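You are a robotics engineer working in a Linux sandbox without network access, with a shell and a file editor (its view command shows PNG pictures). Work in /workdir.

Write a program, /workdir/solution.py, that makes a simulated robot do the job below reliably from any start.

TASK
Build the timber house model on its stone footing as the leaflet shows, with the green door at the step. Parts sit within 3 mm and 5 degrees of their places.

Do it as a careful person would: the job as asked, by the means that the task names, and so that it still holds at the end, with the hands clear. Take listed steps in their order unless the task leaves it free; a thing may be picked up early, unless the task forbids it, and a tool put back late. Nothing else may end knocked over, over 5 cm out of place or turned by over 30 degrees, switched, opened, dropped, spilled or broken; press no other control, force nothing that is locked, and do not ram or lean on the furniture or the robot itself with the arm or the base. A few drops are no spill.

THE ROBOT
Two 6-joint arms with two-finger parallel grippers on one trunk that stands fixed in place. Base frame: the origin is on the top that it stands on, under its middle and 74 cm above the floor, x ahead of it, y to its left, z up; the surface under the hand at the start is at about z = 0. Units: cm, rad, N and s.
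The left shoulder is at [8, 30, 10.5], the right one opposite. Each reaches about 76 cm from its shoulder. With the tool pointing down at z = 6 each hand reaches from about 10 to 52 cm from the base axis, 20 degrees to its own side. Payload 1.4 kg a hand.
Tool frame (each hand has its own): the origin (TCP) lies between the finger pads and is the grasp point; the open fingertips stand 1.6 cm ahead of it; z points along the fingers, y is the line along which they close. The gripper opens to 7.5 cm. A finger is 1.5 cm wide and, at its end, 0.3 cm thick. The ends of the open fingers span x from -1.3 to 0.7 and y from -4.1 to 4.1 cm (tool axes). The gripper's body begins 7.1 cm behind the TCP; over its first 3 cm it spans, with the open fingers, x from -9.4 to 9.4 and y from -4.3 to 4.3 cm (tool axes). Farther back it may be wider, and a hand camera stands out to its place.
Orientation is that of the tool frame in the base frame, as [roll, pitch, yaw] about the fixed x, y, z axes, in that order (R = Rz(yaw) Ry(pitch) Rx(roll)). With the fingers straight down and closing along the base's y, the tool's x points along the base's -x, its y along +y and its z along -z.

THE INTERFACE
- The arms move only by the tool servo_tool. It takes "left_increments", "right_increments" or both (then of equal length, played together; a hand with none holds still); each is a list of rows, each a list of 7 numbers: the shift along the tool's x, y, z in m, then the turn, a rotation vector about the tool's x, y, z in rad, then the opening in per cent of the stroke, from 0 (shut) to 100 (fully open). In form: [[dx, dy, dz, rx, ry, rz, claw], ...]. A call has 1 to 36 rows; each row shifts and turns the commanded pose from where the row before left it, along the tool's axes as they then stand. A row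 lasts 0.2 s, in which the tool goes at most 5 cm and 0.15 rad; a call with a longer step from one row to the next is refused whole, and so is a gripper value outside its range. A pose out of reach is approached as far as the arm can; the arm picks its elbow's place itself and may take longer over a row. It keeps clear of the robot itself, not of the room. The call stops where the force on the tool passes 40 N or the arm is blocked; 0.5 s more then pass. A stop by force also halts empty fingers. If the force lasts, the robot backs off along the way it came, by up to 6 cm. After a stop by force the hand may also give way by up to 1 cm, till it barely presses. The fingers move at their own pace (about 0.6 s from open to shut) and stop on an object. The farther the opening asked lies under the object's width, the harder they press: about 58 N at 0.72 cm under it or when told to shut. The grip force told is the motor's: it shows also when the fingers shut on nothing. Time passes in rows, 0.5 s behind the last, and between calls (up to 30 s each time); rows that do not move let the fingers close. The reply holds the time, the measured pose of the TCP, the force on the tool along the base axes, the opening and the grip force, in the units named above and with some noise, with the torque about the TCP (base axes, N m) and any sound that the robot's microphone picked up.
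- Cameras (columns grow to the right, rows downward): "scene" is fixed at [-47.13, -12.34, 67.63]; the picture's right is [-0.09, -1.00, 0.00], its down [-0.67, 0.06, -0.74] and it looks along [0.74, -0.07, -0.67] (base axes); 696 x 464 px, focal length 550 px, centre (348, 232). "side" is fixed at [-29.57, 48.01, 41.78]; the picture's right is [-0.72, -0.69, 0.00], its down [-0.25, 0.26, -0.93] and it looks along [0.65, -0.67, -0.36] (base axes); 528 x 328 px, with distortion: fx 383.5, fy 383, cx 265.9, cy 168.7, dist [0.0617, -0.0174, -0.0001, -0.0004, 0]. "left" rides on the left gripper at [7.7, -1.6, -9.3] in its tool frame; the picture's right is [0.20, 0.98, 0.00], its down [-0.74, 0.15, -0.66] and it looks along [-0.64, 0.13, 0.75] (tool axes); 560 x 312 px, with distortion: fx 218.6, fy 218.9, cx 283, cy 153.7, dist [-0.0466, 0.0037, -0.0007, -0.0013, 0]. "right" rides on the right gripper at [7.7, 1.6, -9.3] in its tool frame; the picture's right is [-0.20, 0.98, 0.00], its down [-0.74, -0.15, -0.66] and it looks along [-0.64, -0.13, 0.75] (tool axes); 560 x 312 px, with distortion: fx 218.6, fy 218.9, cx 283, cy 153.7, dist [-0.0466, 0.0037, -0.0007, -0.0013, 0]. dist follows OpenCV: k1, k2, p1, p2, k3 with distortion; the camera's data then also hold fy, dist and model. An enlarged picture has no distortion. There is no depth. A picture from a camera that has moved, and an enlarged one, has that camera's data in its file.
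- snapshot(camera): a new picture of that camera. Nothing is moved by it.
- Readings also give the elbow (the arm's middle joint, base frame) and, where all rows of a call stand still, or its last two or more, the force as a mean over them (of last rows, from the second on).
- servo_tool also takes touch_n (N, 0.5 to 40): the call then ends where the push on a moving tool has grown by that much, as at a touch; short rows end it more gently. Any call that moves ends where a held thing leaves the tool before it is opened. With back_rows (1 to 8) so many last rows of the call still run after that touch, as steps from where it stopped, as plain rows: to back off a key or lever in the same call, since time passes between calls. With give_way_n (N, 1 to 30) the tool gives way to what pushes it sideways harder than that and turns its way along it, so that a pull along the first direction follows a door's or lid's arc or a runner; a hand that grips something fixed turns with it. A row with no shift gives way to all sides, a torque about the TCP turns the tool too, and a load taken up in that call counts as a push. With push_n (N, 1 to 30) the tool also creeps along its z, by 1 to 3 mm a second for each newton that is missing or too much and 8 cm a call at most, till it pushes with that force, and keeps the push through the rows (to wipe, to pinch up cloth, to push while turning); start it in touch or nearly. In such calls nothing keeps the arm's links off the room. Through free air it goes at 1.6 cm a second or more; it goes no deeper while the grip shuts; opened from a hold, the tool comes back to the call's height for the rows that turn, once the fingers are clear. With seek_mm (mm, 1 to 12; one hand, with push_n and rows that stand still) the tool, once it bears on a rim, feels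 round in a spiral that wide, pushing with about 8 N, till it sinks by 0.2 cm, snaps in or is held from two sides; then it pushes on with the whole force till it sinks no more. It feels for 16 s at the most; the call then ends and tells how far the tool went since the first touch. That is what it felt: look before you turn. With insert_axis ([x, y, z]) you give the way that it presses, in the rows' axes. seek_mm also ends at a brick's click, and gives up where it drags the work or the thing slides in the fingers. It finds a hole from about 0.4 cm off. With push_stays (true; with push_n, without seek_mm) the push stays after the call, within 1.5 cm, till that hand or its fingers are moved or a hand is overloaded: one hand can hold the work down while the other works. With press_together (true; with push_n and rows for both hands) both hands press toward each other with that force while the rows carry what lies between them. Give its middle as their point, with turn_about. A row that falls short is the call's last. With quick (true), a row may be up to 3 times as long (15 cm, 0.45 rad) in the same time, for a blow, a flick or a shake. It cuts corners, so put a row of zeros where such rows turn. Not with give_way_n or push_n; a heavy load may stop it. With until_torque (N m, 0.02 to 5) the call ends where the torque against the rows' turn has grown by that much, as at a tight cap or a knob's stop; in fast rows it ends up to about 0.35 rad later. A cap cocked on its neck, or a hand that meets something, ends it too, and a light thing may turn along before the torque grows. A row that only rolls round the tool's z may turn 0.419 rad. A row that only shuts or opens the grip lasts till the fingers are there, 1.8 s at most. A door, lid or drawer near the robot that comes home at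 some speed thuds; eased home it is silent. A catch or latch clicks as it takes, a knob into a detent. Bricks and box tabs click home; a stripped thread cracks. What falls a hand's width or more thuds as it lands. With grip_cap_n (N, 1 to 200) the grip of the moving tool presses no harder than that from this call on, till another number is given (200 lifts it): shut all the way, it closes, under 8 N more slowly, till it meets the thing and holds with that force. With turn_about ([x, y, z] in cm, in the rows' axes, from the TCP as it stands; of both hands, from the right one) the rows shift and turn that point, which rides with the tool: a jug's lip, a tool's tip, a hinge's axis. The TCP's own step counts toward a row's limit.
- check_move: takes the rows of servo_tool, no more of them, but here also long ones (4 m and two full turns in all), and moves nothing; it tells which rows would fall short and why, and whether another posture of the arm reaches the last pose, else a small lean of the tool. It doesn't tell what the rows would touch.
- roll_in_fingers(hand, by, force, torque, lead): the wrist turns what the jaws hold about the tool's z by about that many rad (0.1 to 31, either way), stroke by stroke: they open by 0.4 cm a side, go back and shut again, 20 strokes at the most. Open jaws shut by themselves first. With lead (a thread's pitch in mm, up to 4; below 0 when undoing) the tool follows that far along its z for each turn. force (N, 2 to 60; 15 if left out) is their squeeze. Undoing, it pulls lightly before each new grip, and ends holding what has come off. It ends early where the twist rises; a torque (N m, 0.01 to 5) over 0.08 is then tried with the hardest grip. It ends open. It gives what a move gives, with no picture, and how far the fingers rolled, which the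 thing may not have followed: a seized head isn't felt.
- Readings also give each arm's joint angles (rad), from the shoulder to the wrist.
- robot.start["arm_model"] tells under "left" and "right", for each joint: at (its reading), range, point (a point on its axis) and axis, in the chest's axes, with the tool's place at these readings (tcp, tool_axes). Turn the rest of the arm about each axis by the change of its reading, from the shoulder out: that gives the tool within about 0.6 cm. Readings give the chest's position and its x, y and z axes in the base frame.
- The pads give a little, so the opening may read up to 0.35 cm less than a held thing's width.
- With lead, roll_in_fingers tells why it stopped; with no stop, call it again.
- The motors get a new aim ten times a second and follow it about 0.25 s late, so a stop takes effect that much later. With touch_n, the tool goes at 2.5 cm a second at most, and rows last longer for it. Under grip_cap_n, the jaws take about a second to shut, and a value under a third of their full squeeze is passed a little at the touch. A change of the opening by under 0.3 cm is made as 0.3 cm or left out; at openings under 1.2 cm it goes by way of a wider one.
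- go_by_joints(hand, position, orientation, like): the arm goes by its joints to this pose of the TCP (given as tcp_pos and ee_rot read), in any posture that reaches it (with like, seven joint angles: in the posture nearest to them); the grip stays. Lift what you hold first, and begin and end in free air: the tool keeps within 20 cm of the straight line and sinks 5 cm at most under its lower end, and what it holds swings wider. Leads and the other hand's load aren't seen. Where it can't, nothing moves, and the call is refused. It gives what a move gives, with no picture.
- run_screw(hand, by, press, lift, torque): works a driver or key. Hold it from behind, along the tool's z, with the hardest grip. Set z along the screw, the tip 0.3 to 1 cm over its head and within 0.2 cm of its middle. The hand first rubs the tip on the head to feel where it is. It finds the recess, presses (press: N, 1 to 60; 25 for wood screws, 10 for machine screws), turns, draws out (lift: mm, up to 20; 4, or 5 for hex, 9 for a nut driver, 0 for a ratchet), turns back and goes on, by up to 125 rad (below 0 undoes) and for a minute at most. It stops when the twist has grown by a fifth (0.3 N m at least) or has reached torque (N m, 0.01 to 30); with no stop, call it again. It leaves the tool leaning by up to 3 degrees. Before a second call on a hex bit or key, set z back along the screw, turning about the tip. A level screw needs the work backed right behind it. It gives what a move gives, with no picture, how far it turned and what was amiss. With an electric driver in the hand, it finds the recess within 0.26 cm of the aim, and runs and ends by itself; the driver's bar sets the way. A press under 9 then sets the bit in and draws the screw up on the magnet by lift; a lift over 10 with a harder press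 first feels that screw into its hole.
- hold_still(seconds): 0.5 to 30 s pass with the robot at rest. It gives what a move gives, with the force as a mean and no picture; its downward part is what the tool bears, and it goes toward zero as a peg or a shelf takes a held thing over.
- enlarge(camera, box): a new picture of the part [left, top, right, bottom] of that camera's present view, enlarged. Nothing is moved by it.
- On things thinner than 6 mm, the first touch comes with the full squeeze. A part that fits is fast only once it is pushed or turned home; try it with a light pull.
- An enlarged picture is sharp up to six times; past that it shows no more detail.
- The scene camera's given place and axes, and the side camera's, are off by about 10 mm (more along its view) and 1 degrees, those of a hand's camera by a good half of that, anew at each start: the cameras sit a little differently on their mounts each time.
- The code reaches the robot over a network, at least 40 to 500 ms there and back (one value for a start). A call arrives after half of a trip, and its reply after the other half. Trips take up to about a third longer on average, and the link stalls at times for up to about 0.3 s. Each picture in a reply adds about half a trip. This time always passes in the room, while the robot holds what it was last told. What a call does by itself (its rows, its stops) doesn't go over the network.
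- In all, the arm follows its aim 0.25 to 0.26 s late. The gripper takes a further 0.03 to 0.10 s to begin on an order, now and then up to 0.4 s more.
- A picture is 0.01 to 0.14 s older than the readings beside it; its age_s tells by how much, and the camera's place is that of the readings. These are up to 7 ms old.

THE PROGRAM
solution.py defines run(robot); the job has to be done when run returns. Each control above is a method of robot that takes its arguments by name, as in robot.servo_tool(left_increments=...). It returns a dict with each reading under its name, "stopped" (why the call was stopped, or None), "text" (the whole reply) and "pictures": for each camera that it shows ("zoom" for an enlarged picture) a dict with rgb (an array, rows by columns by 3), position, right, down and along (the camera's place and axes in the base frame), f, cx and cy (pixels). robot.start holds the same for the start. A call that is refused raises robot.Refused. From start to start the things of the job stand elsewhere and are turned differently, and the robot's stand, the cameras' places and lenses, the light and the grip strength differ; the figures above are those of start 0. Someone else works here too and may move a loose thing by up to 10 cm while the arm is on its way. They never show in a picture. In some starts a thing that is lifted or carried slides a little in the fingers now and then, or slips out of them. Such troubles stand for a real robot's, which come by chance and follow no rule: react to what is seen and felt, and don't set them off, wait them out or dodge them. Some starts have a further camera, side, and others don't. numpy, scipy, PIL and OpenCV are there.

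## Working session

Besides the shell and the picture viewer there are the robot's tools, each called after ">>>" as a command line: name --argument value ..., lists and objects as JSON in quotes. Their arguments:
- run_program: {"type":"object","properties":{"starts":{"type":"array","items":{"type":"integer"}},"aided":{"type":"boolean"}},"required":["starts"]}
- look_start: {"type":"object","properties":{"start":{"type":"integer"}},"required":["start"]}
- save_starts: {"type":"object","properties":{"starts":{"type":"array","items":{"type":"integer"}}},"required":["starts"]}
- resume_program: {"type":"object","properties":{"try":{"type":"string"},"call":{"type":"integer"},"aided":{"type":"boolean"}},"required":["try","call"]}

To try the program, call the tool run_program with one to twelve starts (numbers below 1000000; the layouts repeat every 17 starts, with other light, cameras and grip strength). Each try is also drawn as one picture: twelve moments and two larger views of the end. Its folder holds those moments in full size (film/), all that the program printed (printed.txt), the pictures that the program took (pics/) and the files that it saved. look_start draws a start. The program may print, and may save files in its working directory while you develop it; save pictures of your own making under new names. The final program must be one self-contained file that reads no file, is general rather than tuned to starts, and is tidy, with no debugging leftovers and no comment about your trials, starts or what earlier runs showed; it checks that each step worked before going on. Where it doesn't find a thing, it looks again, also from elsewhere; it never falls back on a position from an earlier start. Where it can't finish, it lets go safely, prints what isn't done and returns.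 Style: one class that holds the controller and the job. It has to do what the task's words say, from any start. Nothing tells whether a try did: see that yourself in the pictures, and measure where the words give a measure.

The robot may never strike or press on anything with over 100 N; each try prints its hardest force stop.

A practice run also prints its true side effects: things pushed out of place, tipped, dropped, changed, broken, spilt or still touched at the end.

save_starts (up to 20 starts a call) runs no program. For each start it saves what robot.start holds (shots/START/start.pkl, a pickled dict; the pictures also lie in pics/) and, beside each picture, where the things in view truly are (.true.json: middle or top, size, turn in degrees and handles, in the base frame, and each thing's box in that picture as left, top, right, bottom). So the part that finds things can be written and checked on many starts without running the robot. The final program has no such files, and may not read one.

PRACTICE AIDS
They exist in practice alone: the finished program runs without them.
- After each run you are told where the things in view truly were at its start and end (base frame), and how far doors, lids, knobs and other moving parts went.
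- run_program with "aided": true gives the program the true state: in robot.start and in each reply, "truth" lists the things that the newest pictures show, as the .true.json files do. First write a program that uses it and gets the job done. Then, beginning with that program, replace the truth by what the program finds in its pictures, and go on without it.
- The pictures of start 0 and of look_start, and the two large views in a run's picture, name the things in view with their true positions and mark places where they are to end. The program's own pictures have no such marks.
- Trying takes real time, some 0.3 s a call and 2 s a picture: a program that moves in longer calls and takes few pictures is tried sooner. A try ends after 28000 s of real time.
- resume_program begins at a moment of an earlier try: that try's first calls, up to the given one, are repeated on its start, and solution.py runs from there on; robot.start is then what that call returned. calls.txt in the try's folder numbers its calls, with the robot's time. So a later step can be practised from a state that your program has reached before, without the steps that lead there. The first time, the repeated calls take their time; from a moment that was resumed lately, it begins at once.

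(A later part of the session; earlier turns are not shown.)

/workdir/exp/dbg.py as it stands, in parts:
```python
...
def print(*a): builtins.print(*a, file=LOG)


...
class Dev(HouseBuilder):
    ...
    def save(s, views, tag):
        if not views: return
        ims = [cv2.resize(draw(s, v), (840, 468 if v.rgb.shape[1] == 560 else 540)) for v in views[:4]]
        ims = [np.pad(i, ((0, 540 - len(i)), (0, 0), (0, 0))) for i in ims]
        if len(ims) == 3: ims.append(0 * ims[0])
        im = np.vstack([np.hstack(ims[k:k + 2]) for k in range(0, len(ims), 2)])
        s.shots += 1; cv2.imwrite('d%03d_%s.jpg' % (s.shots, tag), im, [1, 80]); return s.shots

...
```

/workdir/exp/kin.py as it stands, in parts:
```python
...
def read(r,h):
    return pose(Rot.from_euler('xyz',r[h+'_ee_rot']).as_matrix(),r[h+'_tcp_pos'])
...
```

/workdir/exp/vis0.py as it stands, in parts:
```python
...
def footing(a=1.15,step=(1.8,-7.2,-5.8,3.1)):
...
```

View /workdir/v/m0.png

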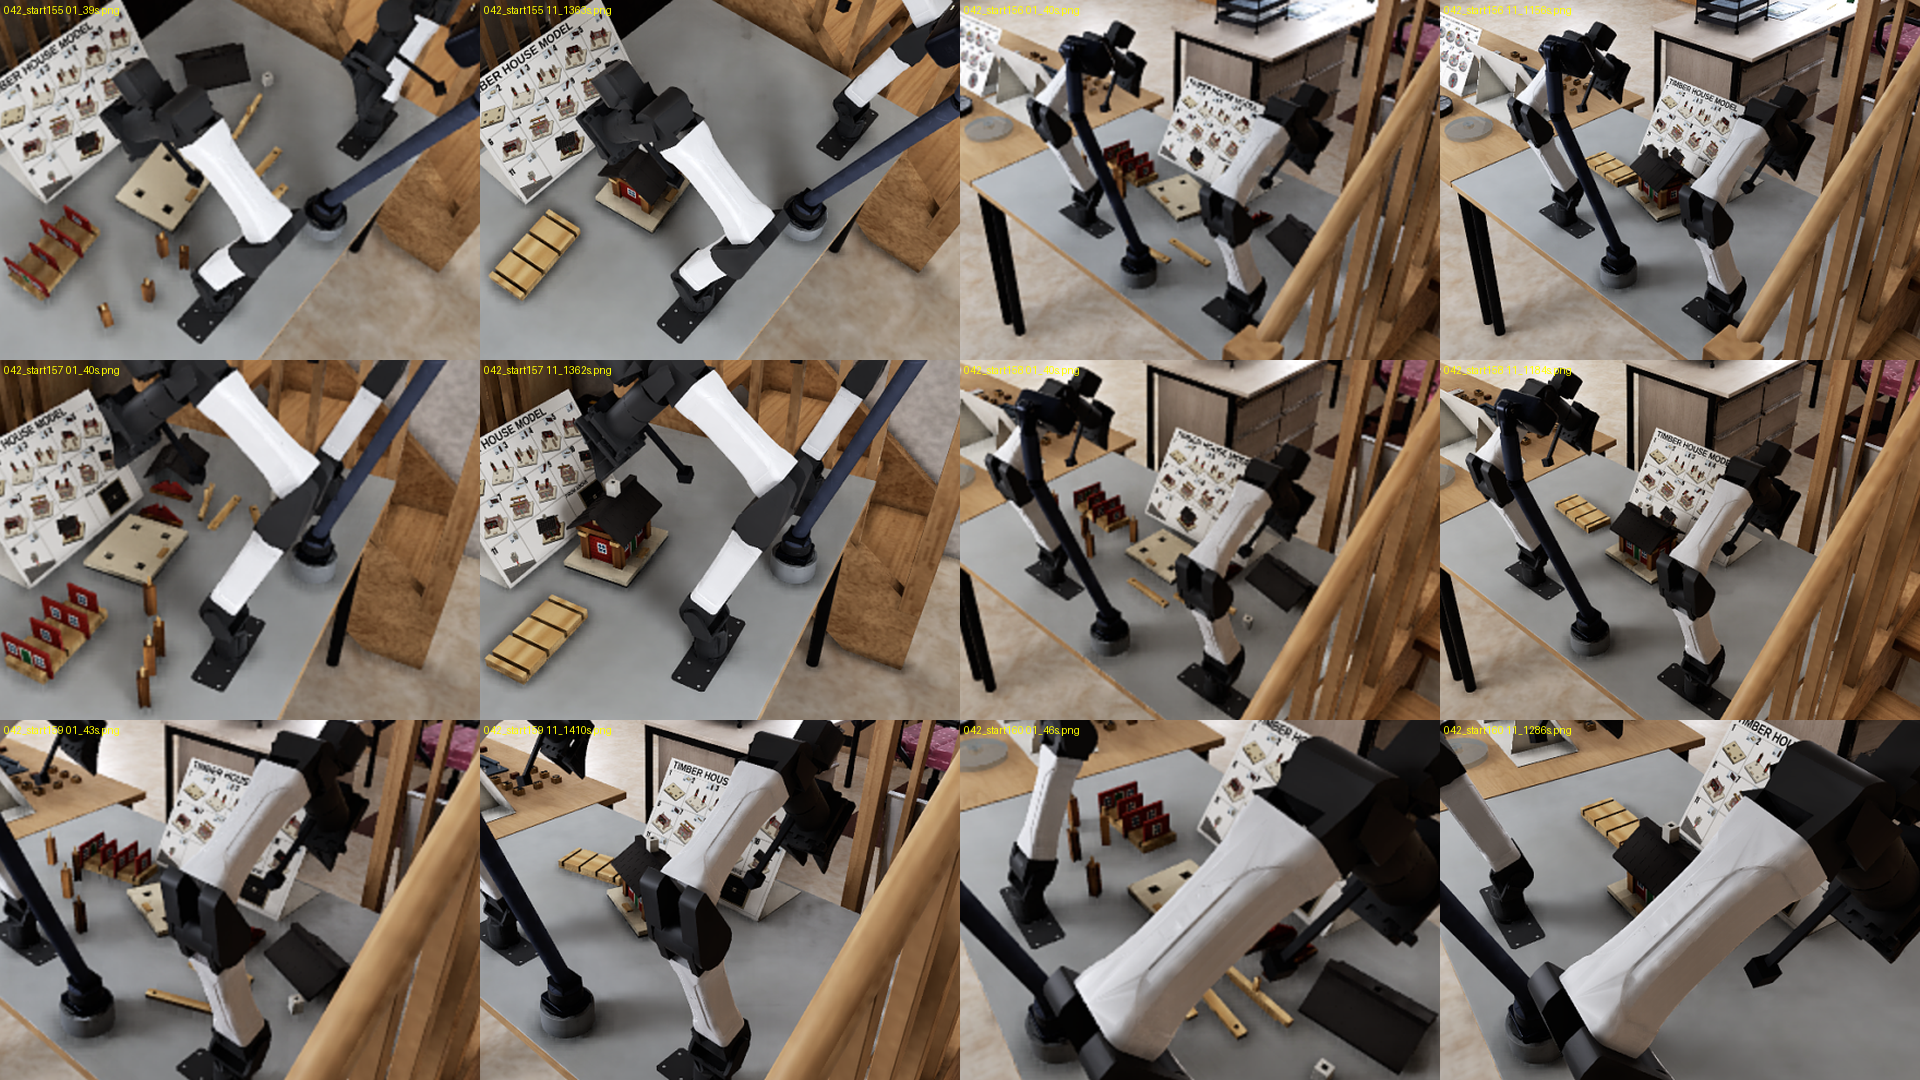

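View /workdir/v/m1.png

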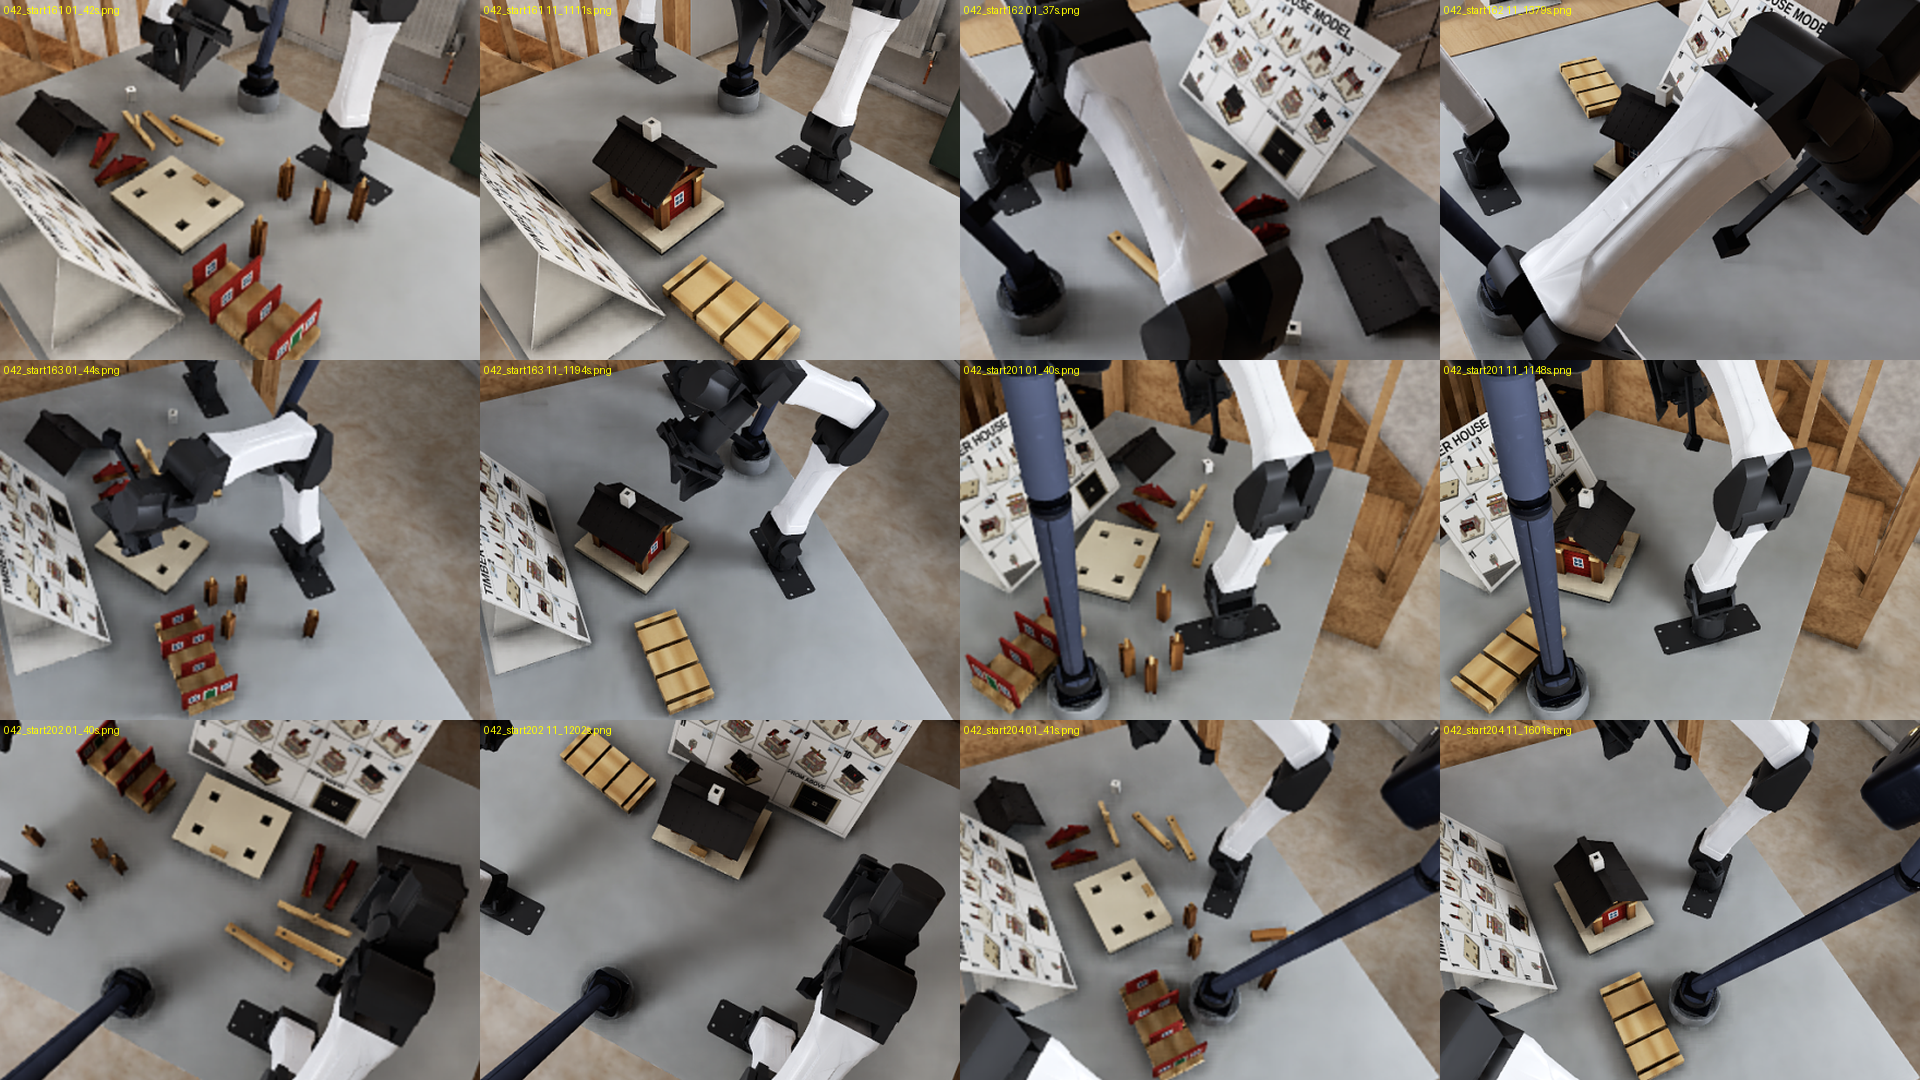

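```bash
cd /workdir && cat > /tmp/meas.py <<'EOF'
import numpy as np
# footing(x,y,yaw); posts; window; ends; door; plates; gables; ridge; roof; chimney  (x,y,yaw) as reported
D={
155:"33.0 16.0 -82|37.8 10.6 97,28.2 21.4 -82,36.2 22.5 -172,29.8 9.5 8|37.0 16.5 -82|32.3 21.9 8,33.9 10.1 8|29.0 15.5 -82|37.0 16.5 98,29.0 15.5 -82|32.2 22.0 -82,33.9 10.1 -82|33.0 16.0 -82|33.0 16.0 -82|33.0 16.0 -83",
156:"35.0 16.6 -105|32.8 23.5 -105,29.6 11.9 -17,40.5 21.4 165,37.3 9.8 75|39.0 15.7 -105|36.6 22.4 -15,33.5 10.8 -15|31.2 17.7 -105|31.2 17.7 -105|36.6 22.4 -105,33.4 10.9 -105|35.0 16.6 -105|35.0 16.7 -105|35.0 16.7 -15",
157:"37.5 13.5 -88|33.2 19.4 -88,41.7 7.7 93,41.2 19.7 -178,33.8 7.4 2|41.5 13.7 -88|37.2 19.6 2,37.7 7.5 3|33.5 13.4 -88|41.5 13.6 92,33.6 13.4 -88|37.3 19.6 -88,37.7 7.5 -88|37.5 13.5 -88|37.5 13.5 -88|37.6 13.5 2",
158:"35.6 12.7 -93|32.0 18.9 -93,39.2 6.5 86,40.0 18.4 176,31.2 6.9 -3|39.6 12.5 -94|35.3 6.7 -3,36.0 18.7 -4|31.6 13.0 -94|31.6 12.9 86,39.7 12.5 -94|36.0 18.7 -94,35.3 6.8 -94|35.6 12.7 -93|35.6 12.7 -94|35.6 12.7 -93",
159:"38.3 15.4 -111|36.7 22.4 -111,39.8 8.3 69,44.2 19.5 159,32.4 11.3 -22|42.0 13.9 -112|36.1 9.8 -22,40.5 21.0 -21|34.6 16.8 -112|42.0 13.9 69,34.6 16.9 -112|36.1 9.8 -112,40.5 21.0 -111|38.2 15.4 69|38.2 15.3 -111|38.3 15.4 -112",
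160:"33.9 15.8 -86|37.6 22.1 -176,29.5 21.6 -86,38.3 10.1 93,30.3 9.6 4|37.9 16.1 -86|33.5 21.8 3,34.2 9.9 4|29.8 15.6 -86|37.9 16.1 94,29.9 15.6 -86|34.3 9.9 -87,33.5 21.8 -87|33.9 15.8 -86|33.9 15.8 -86|34.0 15.8 -86",
161:"37.2 15.1 -85|33.7 8.8 4,41.7 9.5 94,40.7 21.4 -175,32.7 20.8 -85|41.2 15.5 -86|36.8 21.2 5,37.7 9.2 5|33.3 14.8 -86|41.2 15.5 95,33.2 14.8 -85|36.7 21.2 -85,37.7 9.2 -85|37.2 15.2 -85|37.2 15.1 -85|37.2 15.2 5",
162:"35.6 14.9 -67|29.5 18.9 -67,41.7 11.0 113,36.9 22.0 -157,34.3 7.8 23|39.3 16.5 -66|33.2 20.4 23,38.0 9.3 23|31.9 13.4 -67|31.9 13.4 -67,39.3 16.5 -67|38.0 9.4 -67,33.2 20.5 -67|35.6 15.0 -67|35.6 15.0 -67|35.6 15.0 -67",
163:"36.2 15.8 -56|42.9 13.0 124,29.6 18.6 -56,36.3 23.0 -147,36.2 8.6 34|39.5 18.0 -57|32.9 20.8 33,39.5 10.8 33|32.9 13.7 -57|39.6 17.9 -57,32.9 13.6 -57|32.9 20.8 -57,39.5 10.8 -57|36.2 15.8 -57|36.2 15.9 -57|36.3 15.8 -57",
201:"30.2 -13.0 -36|23.1 -12.7 -36,37.5 -13.3 144,27.8 -6.3 -126,32.8 -19.8 54|32.7 -9.8 144|35.1 -16.6 54,25.5 -9.5 54|27.9 -16.3 -36|27.9 -16.3 144,32.6 -9.8 144|35.1 -16.5 -36,25.4 -9.5 -36|30.2 -13.0 -36|30.3 -13.0 -36|30.2 -12.9 -36",
202:"40.3 -2.6 -90|36.3 -8.6 0,44.3 -8.6 90,44.2 3.4 180,36.2 3.4 -90|44.3 -2.6 -90|40.3 -8.6 -180,40.2 3.4 1|36.3 -2.6 -90|44.2 -2.6 90,36.2 -2.6 -90|40.2 3.5 -90,40.3 -8.6 -90|40.2 -2.5 -90|40.2 -2.5 90|40.3 -2.6 180",
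204:"26.8 -14.1 -40|24.8 -7.2 -130,28.8 -21.0 50,34.0 -14.9 140,19.6 -13.3 -41|29.5 -11.0 140|31.3 -17.9 50,22.3 -10.2 50|24.2 -17.2 -40|24.1 -17.2 140,29.4 -11.0 140|22.2 -10.2 -40,31.3 -18.0 -40|26.7 -14.1 -40|26.7 -14.0 -40|26.8 -14.0 -40"}
P=[[(-6,-4,0),(6,-4,90),(6,4,180),(-6,4,-90)],[(0,4,0)],[(6,0,90),(-6,0,90)],[(0,-4,0)],[(0,4,0),(0,-4,0)],[(6,0,0),(-6,0,0)],[(0,0,0)],[(0,0,0)],[(0,0,0)]]
S=[360,180,180,360,180,180,180,180,90]
for s,t in D.items():
    g=[[tuple(map(float,p.split())) for p in q.split(',')] for q in t.split('|')]
    fx,fy,fa=g[0][0]; c,n=np.cos(np.radians(fa)),np.sin(np.radians(fa)); e=[];a=[]
    for parts,places,sym in zip(g[1:],P,S):
        for x,y,w in parts:
            l=np.array([c*(x-fx)+n*(y-fy),-n*(x-fx)+c*(y-fy)])
            p=min(places,key=lambda p:np.linalg.norm(l-p[:2])); e.append(np.linalg.norm(l-p[:2])); a.append(abs((w-fa-p[2]+sym/2)%sym-sym/2))
    print(s,len(e),'worst mm',round(10*max(e),1),'deg',max(a))
EOF
./py /tmp/meas.py; for d in runs/042_start*; do echo "$d: $(grep hold_still $d/calls.txt | awk '{printf "%s(%ss) ", $1,$2}')"; done; awk '{$1="";$2="";print}' runs/042_start*/calls.txt | sort | uniq -c; cat runs/042_start155/pics/004_zoom.json
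```

```text
155 15 worst mm 1.4 deg 1.0
156 14 worst mm 1.9 deg 2.0
157 15 worst mm 1.4 deg 1.0
158 15 worst mm 1.2 deg 1.0
159 15 worst mm 1.4 deg 1.0
160 15 worst mm 1.5 deg 1.0
161 15 worst mm 1.7 deg 1.0
162 15 worst mm 1.0 deg 1.0
163 15 worst mm 1.6 deg 1.0
201 15 worst mm 1.6 deg 0.0
202 15 worst mm 1.4 deg 1.0
204 15 worst mm 1.4 deg 1.0
runs/042_start155: 
runs/042_start156: 
runs/042_start157: 
runs/042_start158: 923(1107.7s) 
runs/042_start159: 
runs/042_start160: 855(1097.7s) 
runs/042_start161: 
runs/042_start162: 956(1324.2s) 
runs/042_start163: 166(296.3s) 916(1112.9s) 
runs/042_start201: 
runs/042_start202: 143(285.5s) 
runs/042_start204: 286(498.3s) 332(611.0s) 338(646.8s) 971(1426.1s) 
   1309   s check_move
   6662   s enlarge
     10   s hold_still
   3740   s servo_tool
{"position": [-21.52, 70.84, 121.51], "right": [-0.764, -0.6452, 0.0], "down": [-0.5394, 0.6387, -0.5488], "along": [0.354, -0.4193, -0.836], "f": 637.4, "cx": 348.0, "cy": 232.0, "age_s": 0.05}
```

```bash
cd /workdir && cat > /tmp/m43.py <<'EOF'
from PIL import Image, ImageDraw
import glob,sys
def row(M,y,run,call,before=4,after=2):
    fs=sorted((int(f.split('/')[-1].split('_')[0]),f) for f in glob.glob(f'runs/042_start{run}/pics/*_zoom.png'))
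    b=[x for x in fs if x[0]<call][-before:]; a=[x for x in fs if x[0]>call][:after]
    for i,(c,f) in enumerate(b+a):
        im=Image.open(f).convert('RGB'); im.thumbnail((320,200))
        ImageDraw.Draw(im).text((3,3),f'{run} call {c} (rec {call})',fill=(255,255,0)); M.paste(im,(i*320,y*200))
ev=[(158,923),(160,855),(162,956),(163,166),(163,916),(202,143),(204,286),(204,332),(204,338),(204,971)]
for p in range(2):
    M=Image.new('RGB',(1920,1000))
    for y,(r,c) in enumerate(ev[5*p:5*p+5]): row(M,y,r,c)
    M.save(f'v/r{p}.png')
for r,c in ev:
    L=open(f'runs/042_start{r}/calls.txt').read().split('\n')
    print(r,c,' '.join(l.split()[0]+':'+l.split()[3][0] for l in L[c-14:c+10]))
EOF
./py /tmp/m43.py
```

```text
158 923 910:e 911:c 912:s 913:s 914:c 915:s 916:e 917:e 918:e 919:e 920:s 921:s 922:e 923:h 924:c 925:s 926:c 927:s 928:c 929:s 930:c 931:s 932:e 933:e
160 855 842:e 843:e 844:e 845:s 846:e 847:s 848:s 849:s 850:e 851:e 852:e 853:c 854:s 855:h 856:c 857:s 858:e 859:e 860:c 861:s 862:e 863:c 864:s 865:e
162 956 943:e 944:e 945:s 946:s 947:e 948:e 949:e 950:e 951:s 952:e 953:e 954:e 955:e 956:h 957:c 958:s 959:c 960:s 961:c 962:s 963:c 964:s 965:e 966:e
163 166 153:e 154:e 155:e 156:e 157:c 158:s 159:s 160:c 161:s 162:e 163:e 164:e 165:e 166:h 167:c 168:s 169:c 170:s 171:e 172:e 173:c 174:s 175:e 176:e
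163 916 903:e 904:e 905:c 906:s 907:s 908:c 909:s 910:e 911:e 912:e 913:e 914:s 915:e 916:h 917:c 918:s 919:c 920:s 921:c 922:s 923:c 924:s 925:e 926:e
202 143 130:e 131:e 132:e 133:e 134:s 135:s 136:e 137:e 138:e 139:s 140:e 141:e 142:e 143:h 144:c 145:s 146:c 147:s 148:c 149:s 150:e 151:e 152:e 153:e
204 286 273:e 274:e 275:e 276:s 277:e 278:s 279:s 280:s 281:e 282:e 283:e 284:c 285:s 286:h 287:c 288:s 289:e 290:e 291:c 292:s 293:c 294:s 295:e 296:c
204 332 319:e 320:e 321:c 322:s 323:e 324:e 325:e 326:e 327:c 328:s 329:s 330:c 331:s 332:h 333:c 334:s 335:s 336:c 337:s 338:h 339:c 340:s 341:s 342:c
204 338 325:e 326:e 327:c 328:s 329:s 330:c 331:s 332:h 333:c 334:s 335:s 336:c 337:s 338:h 339:c 340:s 341:s 342:c 343:s 344:e 345:e 346:e 347:e 348:s
204 971 958:s 959:s 960:c 961:s 962:e 963:e 964:e 965:e 966:s 967:e 968:s 969:s 970:s 971:h 972:c 973:s 974:c 975:s 976:e 977:e 978:c 979:s 980:c 981:s
```

View /workdir/v/r0.png

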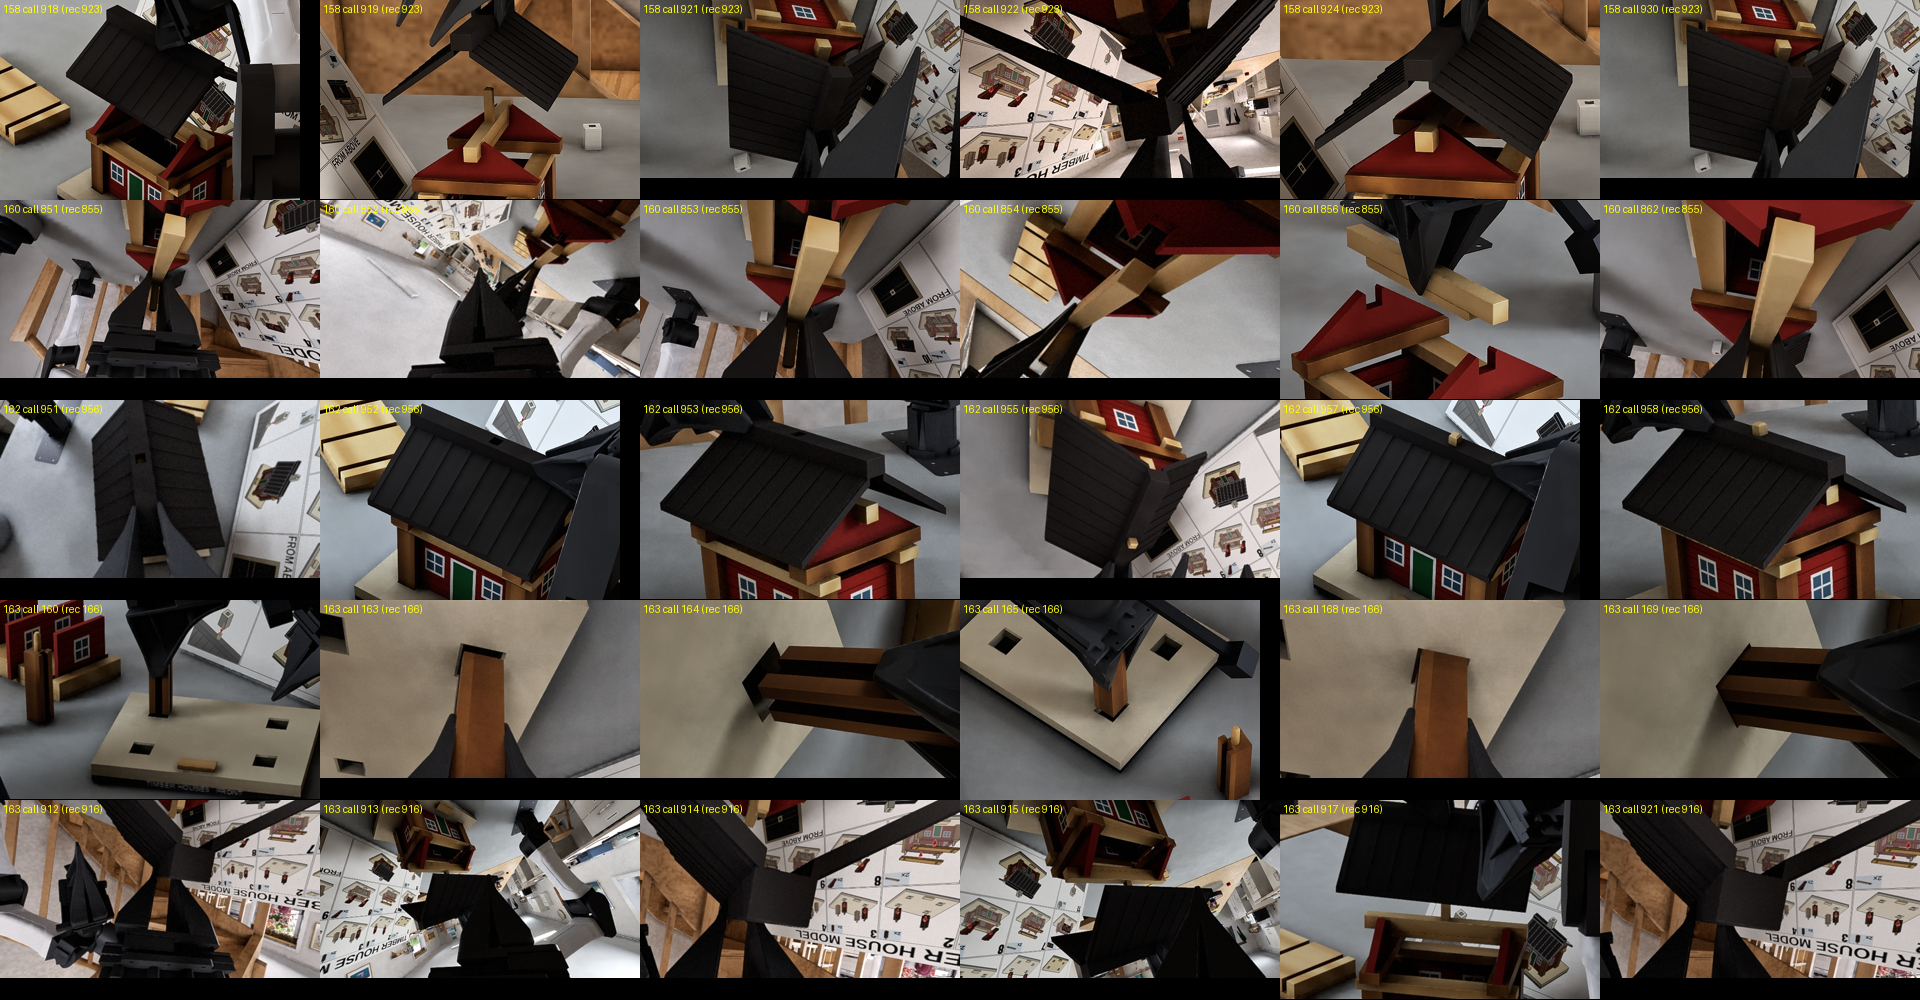

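View /workdir/v/r1.png

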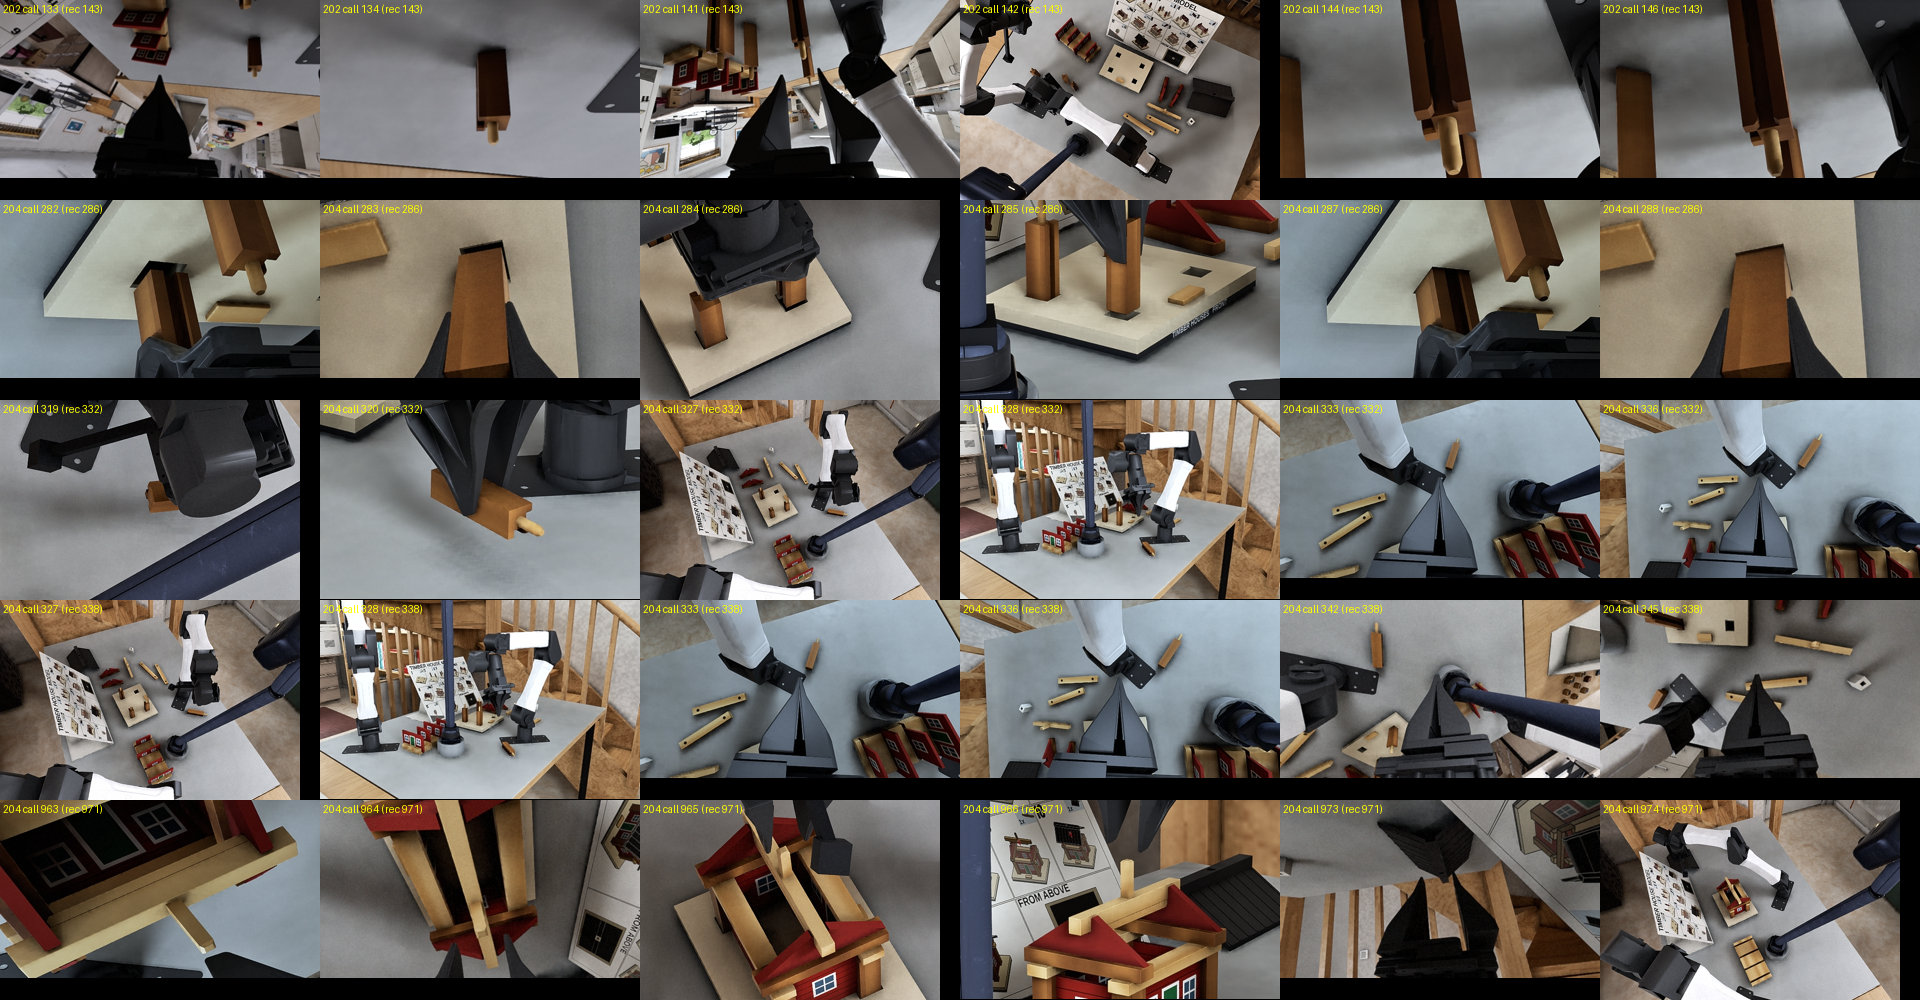

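```bash
cd /workdir && cat > /tmp/m44.py <<'EOF'
from PIL import Image, ImageDraw
import glob,sys
def pics(run):
    fs=[f for _,f in sorted((int(f.split('/')[-1].split('_')[0]),f) for f in glob.glob(f'runs/042_start{run}/pics/*_zoom.png'))]
    cs=[int(l.split()[0]) for l in open(f'runs/042_start{run}/calls.txt') if 'enlarge' in l]
    assert len(fs)==len(cs),(len(fs),len(cs))
    return list(zip(cs,fs))
def row(M,y,run,call,before=3,after=3):
    fs=pics(run)
    b=[x for x in fs if x[0]<call][-before:]; a=[x for x in fs if x[0]>call][:after]
    for i,(c,f) in enumerate(b+a):
        im=Image.open(f).convert('RGB'); im.thumbnail((320,200))
        ImageDraw.Draw(im).text((3,3),f'{run} call {c} (rec {call})',fill=(255,255,0)); M.paste(im,(i*320,y*200))
ev=[(158,923),(160,855),(162,956),(163,166),(163,916),(202,143),(204,286),(204,332),(204,971)]
for p in range(2):
    M=Image.new('RGB',(1920,1000))
    for y,(r,c) in enumerate(ev[5*p:5*p+5]): row(M,y,r,c)
    if p==1:
        fs=pics(156); n=len(fs)
        for i,k in enumerate((0.70,0.72,0.74,0.78,0.82,0.86)):
            c,f=[x for x in fs[int(k*n):] if Image.open(x[1]).size[0]==696][0]
            im=Image.open(f).convert('RGB'); im.thumbnail((320,200)); ImageDraw.Draw(im).text((3,3),f'156 call {c}',fill=(255,255,0)); M.paste(im,(i*320,800))
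    M.save(f'v/r{p}.png')
EOF
./py /tmp/m44.py
```

```text
(no output)
```

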